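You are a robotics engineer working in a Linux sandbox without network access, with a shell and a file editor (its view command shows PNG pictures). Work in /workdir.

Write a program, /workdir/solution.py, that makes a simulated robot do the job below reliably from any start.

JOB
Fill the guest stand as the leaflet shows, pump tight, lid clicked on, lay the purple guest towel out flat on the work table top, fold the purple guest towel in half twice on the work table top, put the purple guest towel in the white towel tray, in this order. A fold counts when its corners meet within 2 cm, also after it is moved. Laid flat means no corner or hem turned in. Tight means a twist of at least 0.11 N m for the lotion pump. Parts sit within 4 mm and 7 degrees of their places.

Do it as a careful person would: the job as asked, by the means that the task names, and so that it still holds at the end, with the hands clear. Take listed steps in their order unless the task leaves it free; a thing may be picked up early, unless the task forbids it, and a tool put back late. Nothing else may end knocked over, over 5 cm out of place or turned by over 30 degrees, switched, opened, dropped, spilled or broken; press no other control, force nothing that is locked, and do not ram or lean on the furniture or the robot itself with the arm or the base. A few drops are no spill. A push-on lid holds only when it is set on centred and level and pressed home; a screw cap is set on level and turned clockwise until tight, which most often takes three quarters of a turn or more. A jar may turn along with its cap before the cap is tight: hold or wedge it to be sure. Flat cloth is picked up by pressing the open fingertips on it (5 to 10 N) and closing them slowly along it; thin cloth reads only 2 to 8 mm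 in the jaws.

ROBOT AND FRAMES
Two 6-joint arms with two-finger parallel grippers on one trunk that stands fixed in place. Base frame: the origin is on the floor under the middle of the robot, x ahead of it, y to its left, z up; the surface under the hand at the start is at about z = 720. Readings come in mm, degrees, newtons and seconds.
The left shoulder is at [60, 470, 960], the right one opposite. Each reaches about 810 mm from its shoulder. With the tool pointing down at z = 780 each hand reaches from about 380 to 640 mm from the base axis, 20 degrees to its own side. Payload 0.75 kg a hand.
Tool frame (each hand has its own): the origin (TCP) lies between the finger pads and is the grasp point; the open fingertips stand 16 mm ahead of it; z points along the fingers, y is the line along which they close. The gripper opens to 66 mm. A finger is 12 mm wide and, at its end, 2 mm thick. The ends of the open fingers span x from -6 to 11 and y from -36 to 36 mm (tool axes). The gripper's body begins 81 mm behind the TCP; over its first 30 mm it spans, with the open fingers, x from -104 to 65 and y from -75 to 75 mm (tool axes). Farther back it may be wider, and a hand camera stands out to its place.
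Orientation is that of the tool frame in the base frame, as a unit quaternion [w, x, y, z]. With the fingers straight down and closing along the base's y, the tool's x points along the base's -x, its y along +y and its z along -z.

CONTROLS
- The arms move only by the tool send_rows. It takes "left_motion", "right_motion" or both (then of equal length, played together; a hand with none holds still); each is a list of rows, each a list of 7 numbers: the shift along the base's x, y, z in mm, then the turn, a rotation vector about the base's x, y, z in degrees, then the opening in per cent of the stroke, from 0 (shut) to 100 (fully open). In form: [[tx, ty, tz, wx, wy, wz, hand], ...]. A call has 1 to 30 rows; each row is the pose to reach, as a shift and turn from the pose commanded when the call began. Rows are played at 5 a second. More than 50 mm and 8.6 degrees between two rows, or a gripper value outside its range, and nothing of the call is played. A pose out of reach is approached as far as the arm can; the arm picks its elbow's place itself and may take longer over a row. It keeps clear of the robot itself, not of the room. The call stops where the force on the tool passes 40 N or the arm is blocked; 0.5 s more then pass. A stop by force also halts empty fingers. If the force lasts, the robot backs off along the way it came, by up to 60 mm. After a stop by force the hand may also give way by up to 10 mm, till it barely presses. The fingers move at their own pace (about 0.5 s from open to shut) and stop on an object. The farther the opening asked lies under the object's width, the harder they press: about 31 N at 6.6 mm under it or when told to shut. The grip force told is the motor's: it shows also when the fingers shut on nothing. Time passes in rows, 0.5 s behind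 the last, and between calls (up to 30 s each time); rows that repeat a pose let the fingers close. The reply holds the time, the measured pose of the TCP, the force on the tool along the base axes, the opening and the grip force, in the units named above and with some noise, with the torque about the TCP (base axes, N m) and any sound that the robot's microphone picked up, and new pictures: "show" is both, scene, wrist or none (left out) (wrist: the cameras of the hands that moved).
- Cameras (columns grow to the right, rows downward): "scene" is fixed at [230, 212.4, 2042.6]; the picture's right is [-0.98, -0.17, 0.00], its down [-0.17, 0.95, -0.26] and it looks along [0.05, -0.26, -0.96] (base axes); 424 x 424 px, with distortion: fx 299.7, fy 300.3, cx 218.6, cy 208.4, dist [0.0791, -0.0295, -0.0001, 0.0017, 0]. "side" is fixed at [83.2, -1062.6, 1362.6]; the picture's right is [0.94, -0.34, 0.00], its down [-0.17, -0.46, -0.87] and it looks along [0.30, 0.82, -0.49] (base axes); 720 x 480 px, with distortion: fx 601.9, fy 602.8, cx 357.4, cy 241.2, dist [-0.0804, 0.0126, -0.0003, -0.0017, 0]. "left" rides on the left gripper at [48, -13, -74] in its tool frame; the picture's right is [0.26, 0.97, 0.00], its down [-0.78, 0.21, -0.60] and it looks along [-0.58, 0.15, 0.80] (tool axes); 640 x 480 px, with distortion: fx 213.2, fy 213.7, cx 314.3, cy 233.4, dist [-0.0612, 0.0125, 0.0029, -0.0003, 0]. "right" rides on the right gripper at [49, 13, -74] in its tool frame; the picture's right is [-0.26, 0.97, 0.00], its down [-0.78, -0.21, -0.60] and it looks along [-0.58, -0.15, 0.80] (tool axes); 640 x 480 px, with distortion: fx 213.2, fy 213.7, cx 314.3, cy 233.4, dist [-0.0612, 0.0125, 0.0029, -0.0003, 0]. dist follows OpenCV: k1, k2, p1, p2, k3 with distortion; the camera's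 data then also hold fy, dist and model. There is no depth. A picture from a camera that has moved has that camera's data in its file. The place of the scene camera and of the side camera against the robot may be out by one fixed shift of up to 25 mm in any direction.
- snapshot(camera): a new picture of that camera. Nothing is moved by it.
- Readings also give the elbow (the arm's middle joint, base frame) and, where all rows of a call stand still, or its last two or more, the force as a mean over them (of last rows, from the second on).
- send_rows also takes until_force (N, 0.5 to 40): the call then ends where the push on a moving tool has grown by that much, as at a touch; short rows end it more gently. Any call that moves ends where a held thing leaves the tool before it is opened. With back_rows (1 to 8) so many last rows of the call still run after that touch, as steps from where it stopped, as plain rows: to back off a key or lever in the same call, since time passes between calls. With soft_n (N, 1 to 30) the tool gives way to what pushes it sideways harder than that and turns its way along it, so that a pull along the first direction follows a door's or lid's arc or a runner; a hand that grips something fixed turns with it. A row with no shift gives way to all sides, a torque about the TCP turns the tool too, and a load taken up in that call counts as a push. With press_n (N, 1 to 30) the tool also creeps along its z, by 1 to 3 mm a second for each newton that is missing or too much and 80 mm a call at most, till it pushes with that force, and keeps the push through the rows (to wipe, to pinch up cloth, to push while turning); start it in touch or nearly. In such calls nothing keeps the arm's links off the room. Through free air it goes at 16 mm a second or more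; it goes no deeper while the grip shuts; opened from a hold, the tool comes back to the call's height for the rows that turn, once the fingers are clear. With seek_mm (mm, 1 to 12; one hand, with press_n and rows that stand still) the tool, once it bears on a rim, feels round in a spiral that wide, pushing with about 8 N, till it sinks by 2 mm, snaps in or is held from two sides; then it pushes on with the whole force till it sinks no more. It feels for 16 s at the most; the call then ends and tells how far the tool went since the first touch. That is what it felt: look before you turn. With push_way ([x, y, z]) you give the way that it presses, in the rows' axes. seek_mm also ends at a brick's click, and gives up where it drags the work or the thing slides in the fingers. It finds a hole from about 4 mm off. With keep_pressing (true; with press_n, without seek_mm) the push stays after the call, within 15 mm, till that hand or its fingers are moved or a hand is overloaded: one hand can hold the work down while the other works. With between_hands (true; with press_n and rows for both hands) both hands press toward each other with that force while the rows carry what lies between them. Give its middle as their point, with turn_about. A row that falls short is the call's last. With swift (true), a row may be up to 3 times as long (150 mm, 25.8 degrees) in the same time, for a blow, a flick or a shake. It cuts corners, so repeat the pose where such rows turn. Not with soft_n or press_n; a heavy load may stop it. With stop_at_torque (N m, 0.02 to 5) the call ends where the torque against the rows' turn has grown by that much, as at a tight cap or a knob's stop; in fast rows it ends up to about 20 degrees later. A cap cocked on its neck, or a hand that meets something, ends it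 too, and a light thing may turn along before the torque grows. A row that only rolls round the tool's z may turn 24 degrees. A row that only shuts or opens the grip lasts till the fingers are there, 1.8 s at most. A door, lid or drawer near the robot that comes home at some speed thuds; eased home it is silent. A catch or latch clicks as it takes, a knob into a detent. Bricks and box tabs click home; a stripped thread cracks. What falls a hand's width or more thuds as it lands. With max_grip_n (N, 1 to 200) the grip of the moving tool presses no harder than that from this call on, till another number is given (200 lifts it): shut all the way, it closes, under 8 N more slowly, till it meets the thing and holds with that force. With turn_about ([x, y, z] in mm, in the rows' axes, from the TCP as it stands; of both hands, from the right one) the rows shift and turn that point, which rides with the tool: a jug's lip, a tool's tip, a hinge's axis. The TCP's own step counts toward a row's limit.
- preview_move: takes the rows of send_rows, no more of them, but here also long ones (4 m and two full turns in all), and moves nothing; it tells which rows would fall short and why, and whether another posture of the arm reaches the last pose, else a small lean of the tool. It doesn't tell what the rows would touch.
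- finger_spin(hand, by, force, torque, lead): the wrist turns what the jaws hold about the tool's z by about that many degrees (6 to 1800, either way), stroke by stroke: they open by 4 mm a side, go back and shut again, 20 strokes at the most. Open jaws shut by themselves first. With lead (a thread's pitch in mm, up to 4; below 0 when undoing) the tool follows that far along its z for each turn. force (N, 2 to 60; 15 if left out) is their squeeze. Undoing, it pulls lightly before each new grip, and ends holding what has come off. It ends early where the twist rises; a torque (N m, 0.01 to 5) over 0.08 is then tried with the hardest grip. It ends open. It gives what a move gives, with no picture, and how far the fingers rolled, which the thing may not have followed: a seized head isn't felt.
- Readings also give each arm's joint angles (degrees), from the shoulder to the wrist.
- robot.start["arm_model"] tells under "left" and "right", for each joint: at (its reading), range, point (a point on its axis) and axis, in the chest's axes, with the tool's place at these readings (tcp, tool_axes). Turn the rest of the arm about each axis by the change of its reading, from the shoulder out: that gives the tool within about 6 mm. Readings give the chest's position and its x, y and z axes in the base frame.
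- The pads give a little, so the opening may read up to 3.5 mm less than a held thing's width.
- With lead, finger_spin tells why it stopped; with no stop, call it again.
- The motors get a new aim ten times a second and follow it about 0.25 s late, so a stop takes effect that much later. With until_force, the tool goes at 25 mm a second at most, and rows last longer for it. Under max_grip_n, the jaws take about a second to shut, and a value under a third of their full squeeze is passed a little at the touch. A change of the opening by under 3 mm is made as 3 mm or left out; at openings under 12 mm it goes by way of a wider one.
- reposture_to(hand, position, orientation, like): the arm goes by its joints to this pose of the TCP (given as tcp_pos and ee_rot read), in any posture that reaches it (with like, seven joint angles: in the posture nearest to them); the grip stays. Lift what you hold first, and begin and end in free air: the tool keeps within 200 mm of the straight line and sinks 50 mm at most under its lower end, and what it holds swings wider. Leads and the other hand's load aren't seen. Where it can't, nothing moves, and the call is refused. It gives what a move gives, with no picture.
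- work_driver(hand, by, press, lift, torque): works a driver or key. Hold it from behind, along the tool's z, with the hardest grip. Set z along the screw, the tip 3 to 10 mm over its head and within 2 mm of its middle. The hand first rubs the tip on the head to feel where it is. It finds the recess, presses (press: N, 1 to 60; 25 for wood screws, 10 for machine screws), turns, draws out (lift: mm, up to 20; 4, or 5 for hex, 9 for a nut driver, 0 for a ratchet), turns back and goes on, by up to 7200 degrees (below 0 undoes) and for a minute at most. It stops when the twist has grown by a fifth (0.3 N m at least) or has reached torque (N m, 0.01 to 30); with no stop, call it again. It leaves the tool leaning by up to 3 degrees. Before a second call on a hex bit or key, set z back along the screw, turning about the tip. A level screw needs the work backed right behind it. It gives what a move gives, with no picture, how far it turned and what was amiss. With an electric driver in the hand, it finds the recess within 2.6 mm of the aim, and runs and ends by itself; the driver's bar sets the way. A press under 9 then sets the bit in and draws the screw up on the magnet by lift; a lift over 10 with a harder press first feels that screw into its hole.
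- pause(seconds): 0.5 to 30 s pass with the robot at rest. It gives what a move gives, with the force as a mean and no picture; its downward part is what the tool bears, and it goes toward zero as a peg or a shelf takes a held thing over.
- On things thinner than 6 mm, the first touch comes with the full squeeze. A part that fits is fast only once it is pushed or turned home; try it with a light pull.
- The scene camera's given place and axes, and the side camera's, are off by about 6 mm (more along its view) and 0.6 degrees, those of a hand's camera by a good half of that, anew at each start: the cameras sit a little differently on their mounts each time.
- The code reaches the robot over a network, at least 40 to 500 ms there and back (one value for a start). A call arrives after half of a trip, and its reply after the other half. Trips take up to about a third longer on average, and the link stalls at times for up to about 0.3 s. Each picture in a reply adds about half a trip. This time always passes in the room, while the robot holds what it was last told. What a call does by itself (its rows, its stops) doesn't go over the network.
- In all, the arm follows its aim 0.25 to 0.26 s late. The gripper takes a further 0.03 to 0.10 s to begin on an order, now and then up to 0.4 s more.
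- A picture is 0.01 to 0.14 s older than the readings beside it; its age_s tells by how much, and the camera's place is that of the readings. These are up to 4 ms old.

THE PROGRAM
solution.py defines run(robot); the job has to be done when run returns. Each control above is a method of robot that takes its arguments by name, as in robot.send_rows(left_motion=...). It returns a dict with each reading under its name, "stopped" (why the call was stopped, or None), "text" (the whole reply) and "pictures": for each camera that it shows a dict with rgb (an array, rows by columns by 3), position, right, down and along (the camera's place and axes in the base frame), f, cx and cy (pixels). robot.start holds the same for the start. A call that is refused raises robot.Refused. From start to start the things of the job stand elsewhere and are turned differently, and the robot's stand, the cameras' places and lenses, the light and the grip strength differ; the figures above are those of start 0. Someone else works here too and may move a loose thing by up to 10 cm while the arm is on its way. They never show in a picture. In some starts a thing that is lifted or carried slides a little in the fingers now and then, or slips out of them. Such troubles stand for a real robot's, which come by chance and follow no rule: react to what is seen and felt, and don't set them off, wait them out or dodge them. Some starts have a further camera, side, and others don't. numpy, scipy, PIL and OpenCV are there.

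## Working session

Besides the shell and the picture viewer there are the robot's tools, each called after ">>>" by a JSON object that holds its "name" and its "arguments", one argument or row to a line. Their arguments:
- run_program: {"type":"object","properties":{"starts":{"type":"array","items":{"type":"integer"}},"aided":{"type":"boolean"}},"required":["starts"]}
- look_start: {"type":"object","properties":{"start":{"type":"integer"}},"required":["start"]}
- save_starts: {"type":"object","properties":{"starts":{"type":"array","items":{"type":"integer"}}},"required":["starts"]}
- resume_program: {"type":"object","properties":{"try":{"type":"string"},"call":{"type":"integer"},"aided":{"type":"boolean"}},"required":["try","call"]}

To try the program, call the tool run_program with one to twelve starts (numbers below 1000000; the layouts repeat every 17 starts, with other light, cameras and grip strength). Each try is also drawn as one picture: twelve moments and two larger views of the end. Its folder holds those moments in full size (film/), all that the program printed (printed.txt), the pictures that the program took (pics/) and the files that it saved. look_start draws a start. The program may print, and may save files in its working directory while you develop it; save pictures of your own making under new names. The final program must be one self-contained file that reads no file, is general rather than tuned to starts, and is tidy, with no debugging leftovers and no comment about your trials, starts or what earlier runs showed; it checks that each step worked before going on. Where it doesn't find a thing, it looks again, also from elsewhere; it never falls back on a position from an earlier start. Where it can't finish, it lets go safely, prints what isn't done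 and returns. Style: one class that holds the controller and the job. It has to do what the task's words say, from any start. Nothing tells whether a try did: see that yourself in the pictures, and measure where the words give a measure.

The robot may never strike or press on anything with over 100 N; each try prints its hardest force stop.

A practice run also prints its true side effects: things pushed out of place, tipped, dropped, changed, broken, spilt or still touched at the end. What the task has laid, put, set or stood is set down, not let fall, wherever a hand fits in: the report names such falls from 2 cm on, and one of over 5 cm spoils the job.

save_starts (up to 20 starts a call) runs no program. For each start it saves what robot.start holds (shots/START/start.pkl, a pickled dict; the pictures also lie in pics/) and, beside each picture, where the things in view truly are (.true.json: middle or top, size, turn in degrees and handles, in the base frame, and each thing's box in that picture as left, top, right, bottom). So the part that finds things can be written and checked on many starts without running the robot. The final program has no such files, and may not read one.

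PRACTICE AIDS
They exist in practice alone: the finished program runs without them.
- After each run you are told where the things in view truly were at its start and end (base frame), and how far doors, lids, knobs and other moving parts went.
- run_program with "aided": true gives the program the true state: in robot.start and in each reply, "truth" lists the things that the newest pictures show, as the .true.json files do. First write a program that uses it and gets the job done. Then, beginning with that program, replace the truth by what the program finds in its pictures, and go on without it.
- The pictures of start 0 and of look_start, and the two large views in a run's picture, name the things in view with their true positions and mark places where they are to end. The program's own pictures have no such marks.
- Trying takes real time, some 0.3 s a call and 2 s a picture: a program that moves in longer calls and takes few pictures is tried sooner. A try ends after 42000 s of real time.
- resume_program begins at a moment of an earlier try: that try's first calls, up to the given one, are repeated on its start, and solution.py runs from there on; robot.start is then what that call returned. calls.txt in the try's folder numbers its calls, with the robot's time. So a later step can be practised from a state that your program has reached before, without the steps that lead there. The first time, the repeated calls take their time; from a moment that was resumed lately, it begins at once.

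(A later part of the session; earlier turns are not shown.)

>>> {"name": "run_program", "arguments": {
  "starts": [74,75,76,77,78,55,56,59,60,81,82,83],
  "aided": true
}}

```text
start 74: the program ran to its end; ended at 838 s after 304 calls; force stops 0; side effects: none; picture: runs/057_start74/film.png
truly, at the start (base frame, mm): guest stand middle [560.0, -390.0, 745.0], turned -90.0 degrees; round soap dish middle [416.0, -316.0, 739.0], turned -89.0 degrees; round rose soap middle [351.0, -317.0, 736.0], turned -89.0 degrees; tooth mug middle [419.0, -389.0, 763.0], turned -89.0 degrees; guest toothbrush middle [318.0, -409.0, 736.0], turned 1.0 degrees; lotion flask middle [354.0, -374.0, 763.0], turned -89.0 degrees; cotton wool pot middle [360.0, -435.0, 745.0], turned -89.0 degrees; lotion pump middle [412.0, -471.0, 759.0], turned -89.0 degrees; wooden pot lid middle [528.0, -442.0, 756.0], turned -90.0 degrees; purple guest towel middle [476.0, -70.0, 739.0], its own corners [[394.0, 19.0, 724.0], [469.0, -93.0, 723.0], [394.0, -180.0, 723.0], [606.0, -42.0, 723.0]], 30% lying open; work table top top [650.0, -38.0, 720.0], turned -90.0 degrees; guest towel tray top [455.0, 297.0, 725.0], turned -102.0 degrees; toiletries tray middle [371.0, -392.0, 745.0], turned -89.0 degrees; white towel tray middle [455.0, 297.0, 735.0], turned -102.0 degrees
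truly, at the end (base frame, mm): guest stand middle [560.0, -390.0, 745.0], turned -90.0 degrees; round soap dish middle [416.0, -316.0, 739.0], turned -89.0 degrees; round rose soap middle [351.0, -317.0, 736.0], turned -89.0 degrees; tooth mug middle [419.0, -389.0, 763.0], turned -89.0 degrees; guest toothbrush middle [318.0, -409.0, 736.0], turned 1.0 degrees; lotion flask middle [354.0, -374.0, 763.0], turned -89.0 degrees; cotton wool pot middle [360.0, -435.0, 745.0], turned -89.0 degrees; lotion pump middle [412.0, -471.0, 759.0], turned -89.0 degrees; wooden pot lid middle [528.0, -442.0, 756.0], turned -90.0 degrees; purple guest towel middle [457.0, 306.0, 738.0], its own corners [[378.0, 236.0, 729.0], [375.0, 241.0, 749.0], [375.0, 241.0, 742.0], [376.0, 240.0, 736.0]], 25% lying open; work table top top [650.0, -38.0, 720.0], turned -90.0 degrees; guest towel tray top [455.0, 298.0, 725.0], turned -102.0 degrees; toiletries tray middle [371.0, -392.0, 745.0], turned -89.0 degrees; white towel tray middle [455.0, 298.0, 735.0], turned -102.0 degrees
a corner of the towel could not be taken
a corner of the towel could not be taken

start 75: the program ran to its end; ended at 884 s after 321 calls; force stops 1, the hardest at 40 N; side effects: none; picture: runs/057_start75/film.png
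truly, at the start (base frame, mm): guest stand middle [560.0, -390.0, 745.0], turned -90.0 degrees; round soap dish middle [412.0, -334.0, 739.0], turned -89.0 degrees; round rose soap middle [347.0, -336.0, 736.0], turned -89.0 degrees; tooth mug middle [415.0, -407.0, 763.0], turned -89.0 degrees; guest toothbrush middle [314.0, -427.0, 736.0], turned 1.0 degrees; lotion flask middle [349.0, -393.0, 763.0], turned -89.0 degrees; cotton wool pot middle [356.0, -454.0, 745.0], turned -89.0 degrees; lotion pump middle [408.0, -489.0, 759.0], turned -89.0 degrees; wooden pot lid middle [528.0, -442.0, 756.0], turned -90.0 degrees; purple guest towel middle [476.0, -70.0, 739.0], its own corners [[394.0, 19.0, 724.0], [469.0, -93.0, 723.0], [394.0, -180.0, 723.0], [606.0, -42.0, 723.0]], 30% lying open; work table top top [650.0, -38.0, 720.0], turned -90.0 degrees; guest towel tray top [488.0, 303.0, 725.0], turned -114.0 degrees; toiletries tray middle [367.0, -410.0, 745.0], turned -89.0 degrees
truly, at the end (base frame, mm): guest stand middle [560.0, -390.0, 745.0], turned -90.0 degrees; round soap dish middle [412.0, -334.0, 739.0], turned -89.0 degrees; round rose soap middle [347.0, -336.0, 736.0], turned -89.0 degrees; tooth mug middle [415.0, -407.0, 763.0], turned -89.0 degrees; guest toothbrush middle [314.0, -427.0, 736.0], turned 1.0 degrees; lotion flask middle [349.0, -393.0, 763.0], turned -89.0 degrees; cotton wool pot middle [356.0, -454.0, 745.0], turned -89.0 degrees; lotion pump middle [408.0, -489.0, 759.0], turned -89.0 degrees; wooden pot lid middle [528.0, -442.0, 756.0], turned -90.0 degrees; purple guest towel middle [492.0, 306.0, 737.0], its own corners [[395.0, 258.0, 736.0], [396.0, 257.0, 745.0], [404.0, 263.0, 749.0], [399.0, 259.0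, 730.0]], 26% lying open; work table top top [650.0, -38.0, 720.0], turned -90.0 degrees; guest towel tray top [488.0, 303.0, 725.0], turned -114.0 degrees; toiletries tray middle [367.0, -410.0, 745.0], turned -89.0 degrees; white towel tray middle [488.0, 303.0, 735.0], turned -114.0 degrees
the towel slipped

start 76: the program ran to its end; ended at 1306 s after 475 calls; force stops 0; side effects: none; picture: runs/057_start76/film.png
truly, at the start (base frame, mm): guest stand middle [510.0, -390.0, 745.0], turned -90.0 degrees; round soap dish middle [375.0, -315.0, 739.0], turned -90.0 degrees; round rose soap middle [310.0, -315.0, 736.0], turned -90.0 degrees; tooth mug middle [376.0, -388.0, 763.0], turned -90.0 degrees; guest toothbrush middle [275.0, -406.0, 736.0], turned 0.0 degrees; lotion flask middle [311.0, -372.0, 763.0], turned -90.0 degrees; cotton wool pot middle [316.0, -433.0, 745.0], turned -90.0 degrees; lotion pump middle [368.0, -470.0, 759.0], turned -90.0 degrees; wooden pot lid middle [478.0, -442.0, 756.0], turned -90.0 degrees; purple guest towel middle [426.0, -70.0, 739.0], its own corners [[344.0, 19.0, 724.0], [419.0, -93.0, 723.0], [344.0, -180.0, 723.0], [556.0, -42.0, 723.0]], 30% lying open; work table top top [600.0, -38.0, 720.0], turned -90.0 degrees; guest towel tray top [421.0, 283.0, 725.0], turned -73.0 degrees; toiletries tray middle [328.0, -390.0, 745.0], turned -90.0 degrees; white towel tray middle [421.0, 283.0, 735.0], turned -73.0 degrees
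truly, at the end (base frame, mm): guest stand middle [510.0, -390.0, 745.0], turned -90.0 degrees; round soap dish middle [375.0, -315.0, 739.0], turned -90.0 degrees; round rose soap middle [310.0, -315.0, 736.0], turned -90.0 degrees; tooth mug middle [376.0, -388.0, 763.0], turned -90.0 degrees; guest toothbrush middle [275.0, -406.0, 736.0], turned 0.0 degrees; lotion flask middle [311.0, -372.0, 763.0], turned -90.0 degrees; cotton wool pot middle [316.0, -433.0, 745.0], turned -90.0 degrees; lotion pump middle [368.0, -470.0, 759.0], turned -90.0 degrees; wooden pot lid middle [478.0, -442.0, 756.0], turned -90.0 degrees; purple guest towel middle [440.0, 283.0, 738.0], its own corners [[397.0, 185.0, 731.0], [388.0, 191.0, 746.0], [400.0, 185.0, 744.0], [399.0, 187.0, 737.0]], 26% lying open; work table top top [600.0, -38.0, 720.0], turned -90.0 degrees; guest towel tray top [421.0, 283.0, 725.0], turned -73.0 degrees; toiletries tray middle [328.0, -390.0, 745.0], turned -90.0 degrees; white towel tray middle [421.0, 283.0, 735.0], turned -73.0 degrees

start 77: the program ran to its end; ended at 995 s after 324 calls; force stops 0; side effects: none; picture: runs/057_start77/film.png
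truly, at the start (base frame, mm): guest stand middle [510.0, -390.0, 745.0], turned -90.0 degrees; round soap dish middle [366.0, -333.0, 739.0], turned -91.0 degrees; round rose soap middle [301.0, -332.0, 736.0], turned -91.0 degrees; tooth mug middle [366.0, -406.0, 763.0], turned -91.0 degrees; guest toothbrush middle [265.0, -422.0, 736.0], turned -1.0 degrees; lotion flask middle [301.0, -389.0, 763.0], turned -91.0 degrees; cotton wool pot middle [305.0, -450.0, 745.0], turned -91.0 degrees; lotion pump middle [356.0, -488.0, 759.0], turned -91.0 degrees; wooden pot lid middle [478.0, -442.0, 756.0], turned -90.0 degrees; purple guest towel middle [426.0, -70.0, 739.0], its own corners [[344.0, 19.0, 724.0], [419.0, -93.0, 723.0], [344.0, -180.0, 723.0], [556.0, -42.0, 723.0]], 30% lying open; work table top top [600.0, -38.0, 720.0], turned -90.0 degrees; guest towel tray top [431.0, 292.0, 725.0], turned -78.0 degrees; toiletries tray middle [318.0, -407.0, 745.0], turned -91.0 degrees; white towel tray middle [431.0, 292.0, 735.0], turned -78.0 degrees
truly, at the end (base frame, mm): guest stand middle [510.0, -390.0, 745.0], turned -90.0 degrees; round soap dish middle [366.0, -333.0, 739.0], turned -91.0 degrees; round rose soap middle [301.0, -332.0, 736.0], turned -91.0 degrees; tooth mug middle [366.0, -406.0, 763.0], turned -91.0 degrees; guest toothbrush middle [265.0, -422.0, 736.0], turned -1.0 degrees; lotion flask middle [301.0, -389.0, 763.0], turned -91.0 degrees; cotton wool pot middle [305.0, -450.0, 745.0], turned -91.0 degrees; lotion pump middle [356.0, -488.0, 759.0], turned -91.0 degrees; wooden pot lid middle [478.0, -442.0, 756.0], turned -90.0 degrees; purple guest towel middle [453.0, 296.0, 737.0], its own corners [[403.0, 207.0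, 749.0], [410.0, 201.0, 728.0], [404.0, 201.0, 734.0], [401.0, 200.0, 742.0]], 26% lying open; work table top top [600.0, -38.0, 720.0], turned -90.0 degrees; guest towel tray top [431.0, 292.0, 725.0], turned -78.0 degrees; toiletries tray middle [318.0, -407.0, 745.0], turned -91.0 degrees; white towel tray middle [431.0, 292.0, 735.0], turned -78.0 degrees
the second fold came out crooked

start 78: the program ran to its end; ended at 939 s after 335 calls; force stops 1, the hardest at 40 N; side effects: none; picture: runs/057_start78/film.png
truly, at the start (base frame, mm): guest stand middle [589.0, -392.0, 745.0], turned -87.0 degrees; round soap dish middle [425.0, -315.0, 739.0], turned -90.0 degrees; round rose soap middle [360.0, -315.0, 736.0], turned -90.0 degrees; tooth mug middle [426.0, -388.0, 763.0], turned -90.0 degrees; guest toothbrush middle [325.0, -406.0, 736.0], turned 0.0 degrees; lotion flask middle [361.0, -372.0, 763.0], turned -90.0 degrees; cotton wool pot middle [366.0, -433.0, 745.0], turned -90.0 degrees; lotion pump middle [418.0, -470.0, 759.0], turned -90.0 degrees; wooden pot lid middle [559.0, -445.0, 756.0], turned -87.0 degrees; purple guest towel middle [476.0, -70.0, 739.0], its own corners [[394.0, 19.0, 724.0], [469.0, -93.0, 723.0], [394.0, -180.0, 723.0], [606.0, -42.0, 723.0]], 30% lying open; work table top top [650.0, -38.0, 720.0], turned -90.0 degrees; guest towel tray top [466.0, 252.0, 725.0], turned -73.0 degrees; toiletries tray middle [378.0, -390.0, 745.0], turned -90.0 degrees; white towel tray middle [466.0, 252.0, 735.0], turned -73.0 degrees
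truly, at the end (base frame, mm): guest stand middle [589.0, -392.0, 745.0], turned -87.0 degrees; round soap dish middle [425.0, -315.0, 739.0], turned -90.0 degrees; round rose soap middle [360.0, -315.0, 736.0], turned -90.0 degrees; tooth mug middle [426.0, -388.0, 763.0], turned -90.0 degrees; guest toothbrush middle [325.0, -406.0, 736.0], turned 0.0 degrees; lotion flask middle [361.0, -372.0, 763.0], turned -90.0 degrees; cotton wool pot middle [366.0, -433.0, 745.0], turned -90.0 degrees; lotion pump middle [418.0, -470.0, 759.0], turned -90.0 degrees; wooden pot lid middle [559.0, -445.0, 756.0], turned -87.0 degrees; purple guest towel middle [475.0, 252.0, 737.0], its own corners [[427.0, 159.0, 741.0], [426.0, 154.0, 735.0], [426.0, 153.0, 729.0], [425.0, 167.0, 752.0]], 26% lying open; work table top top [650.0, -38.0, 720.0], turned -90.0 degrees; guest towel tray top [466.0, 251.0, 725.0], turned -73.0 degrees; toiletries tray middle [378.0, -390.0, 745.0], turned -90.0 degrees; white towel tray middle [466.0, 251.0, 735.0], turned -73.0 degrees

start 55: the program ran to its end; ended at 1402 s after 533 calls; force stops 0; side effects: guest towel purple is still touched; picture: runs/057_start55/film.png
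truly, at the start (base frame, mm): guest stand middle [460.0, -390.0, 745.0], turned -90.0 degrees; round soap dish middle [309.0, -333.0, 739.0], turned -85.0 degrees; round rose soap middle [244.0, -338.0, 736.0], turned -85.0 degrees; tooth mug middle [316.0, -406.0, 763.0], turned -85.0 degrees; guest toothbrush middle [217.0, -432.0, 736.0], turned 5.0 degrees; lotion flask middle [250.0, -395.0, 763.0], turned -85.0 degrees; cotton wool pot middle [260.0, -455.0, 745.0], turned -85.0 degrees; lotion pump middle [314.0, -488.0, 759.0], turned -85.0 degrees; wooden pot lid middle [428.0, -442.0, 756.0], turned -90.0 degrees; purple guest towel middle [376.0, -70.0, 739.0], its own corners [[294.0, 19.0, 724.0], [369.0, -93.0, 723.0], [294.0, -180.0, 723.0], [506.0, -42.0, 723.0]], 30% lying open; work table top top [550.0, -38.0, 720.0], turned -90.0 degrees; guest towel tray top [352.0, 260.0, 725.0], turned -85.0 degrees; toiletries tray middle [268.0, -412.0, 745.0], turned -85.0 degrees; white towel tray middle [352.0, 260.0, 735.0], turned -85.0 degrees
truly, at the end (base frame, mm): guest stand middle [460.0, -390.0, 745.0], turned -90.0 degrees; round soap dish middle [309.0, -333.0, 739.0], turned -85.0 degrees; round rose soap middle [244.0, -338.0, 736.0], turned -85.0 degrees; tooth mug middle [316.0, -406.0, 763.0], turned -85.0 degrees; guest toothbrush middle [217.0, -432.0, 736.0], turned 5.0 degrees; lotion flask middle [250.0, -395.0, 763.0], turned -85.0 degrees; cotton wool pot middle [260.0, -455.0, 745.0], turned -85.0 degrees; lotion pump middle [314.0, -488.0, 759.0], turned -85.0 degrees; wooden pot lid middle [428.0, -442.0, 756.0], turned -90.0 degrees; purple guest towel middle [371.0, -65.0, 726.0], its own corners [[271.0, -264.0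, 728.0], [303.0, 59.0, 723.0], [447.0, 127.0, 739.0], [503.0, -207.0, 767.0]], 91% lying open; work table top top [550.0, -38.0, 720.0], turned -90.0 degrees; guest towel tray top [352.0, 260.0, 725.0], turned -85.0 degrees; white towel tray middle [352.0, 260.0, 735.0], turned -85.0 degrees; guest stand leaflet middle [780.0, -200.0, 853.0], turned -102.0 degrees; toiletries tray middle [268.0, -412.0, 745.0], turned -85.0 degrees; shipping carton front bottom flap middle [406.0, 375.0, 522.0], turned to 0.0 degrees (shut 90.0, open 0.0)
truly, parts that move: shipping carton front bottom flap turns from 90 (shut) to 0 (open) degrees: 0 at the start, 0 to 0 on the way, 0 at the end; shipping carton left bottom flap turns from 90 (shut) to 0 (open) degrees: 0 at the start, 0 to 0 on the way, 0 at the end; shipping carton front top flap turns from 90 (shut) to 0 (open) degrees: 0 at the start, 0 to 0 on the way, 0 at the end
the second fold came out crooked
the second fold came out crooked
CAPPED

start 56: the program ran to its end; ended at 1403 s after 499 calls; force stops 0; side effects: none; picture: runs/057_start56/film.png
truly, at the start (base frame, mm): guest stand middle [460.0, -390.0, 745.0], turned -90.0 degrees; round soap dish middle [325.0, -315.0, 739.0], turned -90.0 degrees; round rose soap middle [260.0, -315.0, 736.0], turned -90.0 degrees; tooth mug middle [326.0, -388.0, 763.0], turned -90.0 degrees; guest toothbrush middle [225.0, -406.0, 736.0], turned 0.0 degrees; lotion flask middle [261.0, -372.0, 763.0], turned -90.0 degrees; cotton wool pot middle [266.0, -433.0, 745.0], turned -90.0 degrees; lotion pump middle [318.0, -470.0, 759.0], turned -90.0 degrees; wooden pot lid middle [428.0, -442.0, 756.0], turned -90.0 degrees; purple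 guest towel middle [376.0, -70.0, 739.0], its own corners [[294.0, 19.0, 724.0], [369.0, -93.0, 723.0], [294.0, -180.0, 723.0], [506.0, -42.0, 723.0]], 30% lying open; work table top top [550.0, -38.0, 720.0], turned -90.0 degrees; guest towel tray top [403.0, 285.0, 725.0], turned -123.0 degrees; toiletries tray middle [278.0, -390.0, 745.0], turned -90.0 degrees; white towel tray middle [403.0, 285.0, 735.0], turned -123.0 degrees
truly, at the end (base frame, mm): guest stand middle [460.0, -390.0, 745.0], turned -90.0 degrees; round soap dish middle [325.0, -315.0, 739.0], turned -90.0 degrees; round rose soap middle [260.0, -315.0, 736.0], turned -90.0 degrees; tooth mug middle [326.0, -388.0, 763.0], turned -90.0 degrees; guest toothbrush middle [225.0, -406.0, 736.0], turned 0.0 degrees; lotion flask middle [261.0, -372.0, 763.0], turned -90.0 degrees; cotton wool pot middle [266.0, -433.0, 745.0], turned -90.0 degrees; lotion pump middle [318.0, -470.0, 759.0], turned -90.0 degrees; wooden pot lid middle [428.0, -442.0, 756.0], turned -90.0 degrees; purple guest towel middle [341.0, -98.0, 726.0], its own corners [[294.0, 74.0, 735.0], [276.0, -268.0, 748.0], [266.0, -266.0, 724.0], [286.0, 88.0, 723.0]], 51% lying open; work table top top [550.0, -38.0, 720.0], turned -90.0 degrees; guest towel tray top [403.0, 285.0, 725.0], turned -123.0 degrees; white towel tray middle [403.0, 285.0, 735.0], turned -123.0 degrees; toiletries tray middle [278.0, -390.0, 745.0], turned -90.0 degrees
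a corner of the towel could not be taken
the second fold came out crooked
the second fold came out crooked
CAPPED

start 59: the program ran to its end; ended at 1401 s after 479 calls; force stops 10, the hardest at 74 N; side effects: guest brush on the floor; picture: runs/057_start59/film.png
truly, at the start (base frame, mm): guest stand middle [510.0, -390.0, 745.0], turned -90.0 degrees; round soap dish middle [375.0, -315.0, 739.0], turned -90.0 degrees; round rose soap middle [310.0, -315.0, 736.0], turned -90.0 degrees; tooth mug middle [376.0, -388.0, 763.0], turned -90.0 degrees; guest toothbrush middle [275.0, -406.0, 736.0], turned 0.0 degrees; lotion flask middle [311.0, -372.0, 763.0], turned -90.0 degrees; cotton wool pot middle [316.0, -433.0, 745.0], turned -90.0 degrees; lotion pump middle [368.0, -470.0, 759.0], turned -90.0 degrees; wooden pot lid middle [478.0, -442.0, 756.0], turned -90.0 degrees; purple guest towel middle [426.0, -70.0, 739.0], its own corners [[344.0, 19.0, 724.0], [419.0, -93.0, 723.0], [344.0, -180.0, 723.0], [556.0, -42.0, 723.0]], 30% lying open; work table top top [600.0, -38.0, 720.0], turned -90.0 degrees; guest towel tray top [421.0, 283.0, 725.0], turned -73.0 degrees; muddy handkerchief middle [97.0, -782.0, 761.0], its own corners [[217.0, -702.0, 761.0], [24.0, -662.0, 761.0], [-17.0, -857.0, 761.0], [176.0, -897.0, 761.0]], 100% lying open; washing up bowl middle [50.0, -1070.0, 820.0], turned -180.0 degrees; damp guest towel middle [452.0, -822.0, 775.0], its own corners [[543.0, -791.0, 763.0], [444.0, -736.0, 763.0], [294.0, -914.0, 763.0], [549.0, -928.0, 764.0]], 49% lying open; white towel tray middle [421.0, 283.0, 735.0], turned -73.0 degrees
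truly, at the end (base frame, mm): guest stand middle [510.0, -390.0, 745.0], turned -90.0 degrees; round soap dish middle [211.0, -295.0, 749.0], turned -163.0 degrees; round rose soap middle [175.0, -310.0, 736.0], turned -99.0 degrees; tooth mug middle [246.0, -393.0, 763.0], turned -27.0 degrees; lotion flask middle [200.0, -383.0, 763.0], turned -49.0 degrees; cotton wool pot middle [240.0, -440.0, 745.0], turned -66.0 degrees; lotion pump middle [319.0, -439.0, 759.0], turned -86.0 degrees; wooden pot lid middle [478.0, -442.0, 756.0], turned -90.0 degrees; purple guest towel middle [393.0, -172.0, 727.0], its own corners [[248.0, -5.0, 723.0], [262.0, -341.0, 732.0], [528.0, -345.0, 748.0], [511.0, 6.0, 732.0]], 95% lying open; work table top top [600.0, -38.0, 720.0], turned -90.0 degrees; guest towel tray top [421.0, 283.0, 725.0], turned -73.0 degrees; toiletries tray middle [259.0, -375.0, 745.0], turned -73.0 degrees; white towel tray middle [421.0, 283.0, 735.0], turned -73.0 degrees
a corner of the towel could not be taken
an arm was stopped: stopped in row 4 (right hand): the force on the tool passed its limit at 74 N (the readings are from after the stop); the commanded pose is now the measured one
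a corner of the towel could not be taken
a corner of the towel could not be taken
a corner of the towel could not be taken
an arm was stopped: out of reach
CAPPED

start 60: the program ran to its end; ended at 1404 s after 479 calls; force stops 0; side effects: none; picture: runs/057_start60/film.png
truly, at the start (base frame, mm): guest stand middle [510.0, -390.0, 745.0], turned -90.0 degrees; round soap dish middle [366.0, -333.0, 739.0], turned -91.0 degrees; round rose soap middle [301.0, -332.0, 736.0], turned -91.0 degrees; tooth mug middle [366.0, -406.0, 763.0], turned -91.0 degrees; guest toothbrush middle [265.0, -422.0, 736.0], turned -1.0 degrees; lotion flask middle [301.0, -389.0, 763.0], turned -91.0 degrees; cotton wool pot middle [305.0, -450.0, 745.0], turned -91.0 degrees; lotion pump middle [356.0, -488.0, 759.0], turned -91.0 degrees; wooden pot lid middle [478.0, -442.0, 756.0], turned -90.0 degrees; purple guest towel middle [426.0, -70.0, 739.0], its own corners [[344.0, 19.0, 724.0], [419.0, -93.0, 723.0], [344.0, -180.0, 723.0], [556.0, -42.0, 723.0]], 30% lying open; work table top top [600.0, -38.0, 720.0], turned -90.0 degrees; guest towel tray top [431.0, 292.0, 725.0], turned -78.0 degrees; toiletries tray middle [318.0, -407.0, 745.0], turned -91.0 degrees; white towel tray middle [431.0, 292.0, 735.0], turned -78.0 degrees
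truly, at the end (base frame, mm): guest stand middle [510.0, -390.0, 745.0], turned -90.0 degrees; round soap dish middle [366.0, -333.0, 739.0], turned -91.0 degrees; round rose soap middle [301.0, -332.0, 736.0], turned -91.0 degrees; tooth mug middle [366.0, -406.0, 763.0], turned -91.0 degrees; guest toothbrush middle [265.0, -422.0, 736.0], turned -1.0 degrees; lotion flask middle [301.0, -389.0, 763.0], turned -91.0 degrees; cotton wool pot middle [305.0, -450.0, 745.0], turned -91.0 degrees; lotion pump middle [356.0, -488.0, 759.0], turned -91.0 degrees; wooden pot lid middle [478.0, -442.0, 756.0], turned -90.0 degrees; purple guest towel middle [341.0, -51.0, 728.0], its own corners [[218.0, 95.0, 723.0], [246.0, -230.0, 734.0], [502.0, -168.0, 740.0], [260.0, 86.0, 737.0]], 64% lying open; work table top top [600.0, -38.0, 720.0], turned -90.0 degrees; guest towel tray top [431.0, 292.0, 725.0], turned -78.0 degrees; white towel tray middle [431.0, 292.0, 735.0], turned -78.0 degrees
a corner of the towel could not be taken
the second fold came out crooked
CAPPED

start 81: the program ran to its end; ended at 1357 s after 502 calls; force stops 2, the hardest at 48 N; side effects: none; picture: runs/057_start81/film.png
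truly, at the start (base frame, mm): guest stand middle [460.0, -490.0, 745.0], turned -90.0 degrees; round soap dish middle [325.0, -415.0, 739.0], turned -90.0 degrees; round rose soap middle [260.0, -415.0, 736.0], turned -90.0 degrees; tooth mug middle [326.0, -488.0, 763.0], turned -90.0 degrees; guest toothbrush middle [225.0, -506.0, 736.0], turned 0.0 degrees; lotion flask middle [261.0, -472.0, 763.0], turned -90.0 degrees; cotton wool pot middle [266.0, -533.0, 745.0], turned -90.0 degrees; lotion pump middle [318.0, -570.0, 759.0], turned -90.0 degrees; wooden pot lid middle [428.0, -542.0, 756.0], turned -90.0 degrees; purple guest towel middle [376.0, -170.0, 739.0], its own corners [[294.0, -81.0, 724.0], [369.0, -193.0, 723.0], [294.0, -280.0, 723.0], [506.0, -142.0, 723.0]], 30% lying open; work table top top [550.0, -138.0, 720.0], turned -90.0 degrees; guest towel tray top [363.0, 159.0, 725.0], turned -92.0 degrees; white towel tray middle [363.0, 159.0, 735.0], turned -92.0 degrees; toiletries tray middle [278.0, -490.0, 745.0], turned -90.0 degrees
truly, at the end (base frame, mm): guest stand middle [460.0, -490.0, 745.0], turned -90.0 degrees; round soap dish middle [325.0, -415.0, 739.0], turned -90.0 degrees; round rose soap middle [260.0, -415.0, 736.0], turned -90.0 degrees; tooth mug middle [326.0, -488.0, 763.0], turned -90.0 degrees; guest toothbrush middle [225.0, -506.0, 736.0], turned 0.0 degrees; lotion flask middle [261.0, -472.0, 763.0], turned -90.0 degrees; cotton wool pot middle [266.0, -533.0, 745.0], turned -90.0 degrees; lotion pump middle [318.0, -570.0, 759.0], turned -90.0 degrees; wooden pot lid middle [428.0, -542.0, 756.0], turned -90.0 degrees; purple guest towel middle [369.0, 155.0, 737.0], its own corners [[297.0, 73.0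, 735.0], [307.0, 69.0, 740.0], [304.0, 78.0, 748.0], [299.0, 74.0, 729.0]], 26% lying open; work table top top [550.0, -138.0, 720.0], turned -90.0 degrees; guest towel tray top [363.0, 159.0, 725.0], turned -92.0 degrees; toiletries tray middle [278.0, -490.0, 745.0], turned -90.0 degrees; white towel tray middle [363.0, 159.0, 735.0], turned -92.0 degrees
the second fold came out crooked
the second fold came out crooked

start 82: the program ran to its end; ended at 1404 s after 438 calls; force stops 1, the hardest at 40 N; side effects: guest towel purple is still touched; picture: runs/057_start82/film.png
truly, at the start (base frame, mm): guest stand middle [510.0, -390.0, 745.0], turned -90.0 degrees; round soap dish middle [363.0, -325.0, 739.0], turned -87.0 degrees; round rose soap middle [298.0, -328.0, 736.0], turned -87.0 degrees; tooth mug middle [368.0, -398.0, 763.0], turned -87.0 degrees; guest toothbrush middle [268.0, -420.0, 736.0], turned 3.0 degrees; lotion flask middle [302.0, -385.0, 763.0], turned -87.0 degrees; cotton wool pot middle [310.0, -446.0, 745.0], turned -87.0 degrees; lotion pump middle [364.0, -480.0, 759.0], turned -87.0 degrees; wooden pot lid middle [478.0, -442.0, 756.0], turned -90.0 degrees; purple guest towel middle [426.0, -70.0, 739.0], its own corners [[344.0, 19.0, 724.0], [419.0, -93.0, 723.0], [344.0, -180.0, 723.0], [556.0, -42.0, 723.0]], 30% lying open; work table top top [600.0, -38.0, 720.0], turned -90.0 degrees; guest towel tray top [429.0, 293.0, 725.0], turned -103.0 degrees; toiletries tray middle [320.0, -402.0, 745.0], turned -87.0 degrees; white towel tray middle [429.0, 293.0, 735.0], turned -103.0 degrees; damp guest towel middle [452.0, -822.0, 775.0], its own corners [[543.0, -791.0, 763.0], [444.0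, -736.0, 763.0], [294.0, -914.0, 763.0], [549.0, -928.0, 764.0]], 49% lying open
truly, at the end (base frame, mm): guest stand middle [510.0, -390.0, 745.0], turned -90.0 degrees; round soap dish middle [363.0, -325.0, 739.0], turned -87.0 degrees; round rose soap middle [298.0, -328.0, 736.0], turned -87.0 degrees; tooth mug middle [368.0, -398.0, 763.0], turned -87.0 degrees; guest toothbrush middle [268.0, -420.0, 736.0], turned 3.0 degrees; lotion flask middle [302.0, -385.0, 763.0], turned -87.0 degrees; cotton wool pot middle [310.0, -446.0, 745.0], turned -87.0 degrees; lotion pump middle [364.0, -480.0, 759.0], turned -87.0 degrees; wooden pot lid middle [478.0, -442.0, 756.0], turned -90.0 degrees; purple guest towel middle [336.0, -46.0, 732.0], its own corners [[262.0, 21.0, 725.0], [422.0, -51.0, 723.0], [292.0, -242.0, 724.0], [489.0, -66.0, 746.0]], 41% lying open; work table top top [600.0, -38.0, 720.0], turned -90.0 degrees; guest towel tray top [429.0, 293.0, 725.0], turned -103.0 degrees; white towel tray middle [429.0, 293.0, 735.0], turned -103.0 degrees; toiletries tray middle [320.0, -402.0, 745.0], turned -87.0 degrees; guest stand leaflet middle [861.0, -251.0, 853.0], turned -97.0 degrees
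the second fold came out crooked
CAPPED

start 83: the program ran to its end; ended at 1402 s after 451 calls; force stops 0; side effects: guest towel purple is still touched; picture: runs/057_start83/film.png
truly, at the start (base frame, mm): guest stand middle [460.0, -390.0, 745.0], turned -90.0 degrees; round soap dish middle [326.0, -322.0, 739.0], turned -91.0 degrees; round rose soap middle [261.0, -321.0, 736.0], turned -91.0 degrees; tooth mug middle [325.0, -395.0, 763.0], turned -91.0 degrees; guest toothbrush middle [224.0, -411.0, 736.0], turned -1.0 degrees; lotion flask middle [261.0, -378.0, 763.0], turned -91.0 degrees; cotton wool pot middle [264.0, -439.0, 745.0], turned -91.0 degrees; lotion pump middle [315.0, -477.0, 759.0], turned -91.0 degrees; wooden pot lid middle [428.0, -442.0, 756.0], turned -90.0 degrees; purple guest towel middle [376.0, -70.0, 739.0], its own corners [[294.0, 19.0, 724.0], [369.0, -93.0, 723.0], [294.0, -180.0, 723.0], [506.0, -42.0, 723.0]], 30% lying open; work table top top [550.0, -38.0, 720.0], turned -90.0 degrees; guest towel tray top [389.0, 272.0, 725.0], turned -73.0 degrees; toiletries tray middle [277.0, -397.0, 745.0], turned -91.0 degrees; white towel tray middle [389.0, 272.0, 735.0], turned -73.0 degrees; damp guest towel middle [402.0, -822.0, 775.0], its own corners [[493.0, -791.0, 763.0], [394.0, -736.0, 763.0], [244.0, -914.0, 763.0], [499.0, -928.0, 764.0]], 49% lying open
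truly, at the end (base frame, mm): guest stand middle [460.0, -395.0, 745.0], turned -92.0 degrees; round soap dish middle [326.0, -322.0, 739.0], turned -91.0 degrees; round rose soap middle [261.0, -321.0, 736.0], turned -91.0 degrees; tooth mug middle [325.0, -395.0, 763.0], turned -91.0 degrees; guest toothbrush middle [224.0, -411.0, 736.0], turned -1.0 degrees; lotion flask middle [261.0, -378.0, 763.0], turned -91.0 degrees; cotton wool pot middle [264.0, -439.0, 745.0], turned -91.0 degrees; lotion pump middle [315.0, -477.0, 759.0], turned -91.0 degrees; wooden pot lid middle [427.0, -445.0, 756.0], turned -92.0 degrees; purple guest towel middle [443.0, -96.0, 725.0], its own corners [[383.0, -266.0, 742.0], [649.0, -157.0, 725.0], [546.0, 70.0, 751.0], [303.0, -5.0, 731.0]], 86% lying open; work table top top [550.0, -38.0, 720.0], turned -90.0 degrees; guest towel tray top [388.0, 273.0, 725.0], turned -73.0 degrees; white towel tray middle [388.0, 273.0, 735.0], turned -73.0 degrees; toiletries tray middle [277.0, -397.0, 745.0], turned -91.0 degrees; guest stand leaflet middle [794.0, -239.0, 853.0], turned -93.0 degrees
the towel slipped
the towel's layers have shifted
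CAPPED
```

```bash
cd /workdir; ls runs | tail -30; wc -l dev/core.py dev/arms.py dev/shapes.py dev/things.py dev/cloth.py dev/job_*.py
```

```text
055_start52
055_start53
055_start54
055_start57
055_start58
055_start61
056_start62
056_start63
056_start64
056_start65
056_start66
056_start67
056_start68
056_start69
056_start70
056_start71
056_start72
056_start73
057_start55
057_start56
057_start59
057_start60
057_start74
057_start75
057_start76
057_start77
057_start78
057_start81
057_start82
057_start83
   216 dev/core.py
   108 dev/arms.py
    84 dev/shapes.py
   229 dev/things.py
   171 dev/cloth.py
   288 dev/job_base.py
    67 dev/job_main.py
   700 dev/job_stand.py
   568 dev/job_towel.py
  2431 total
```

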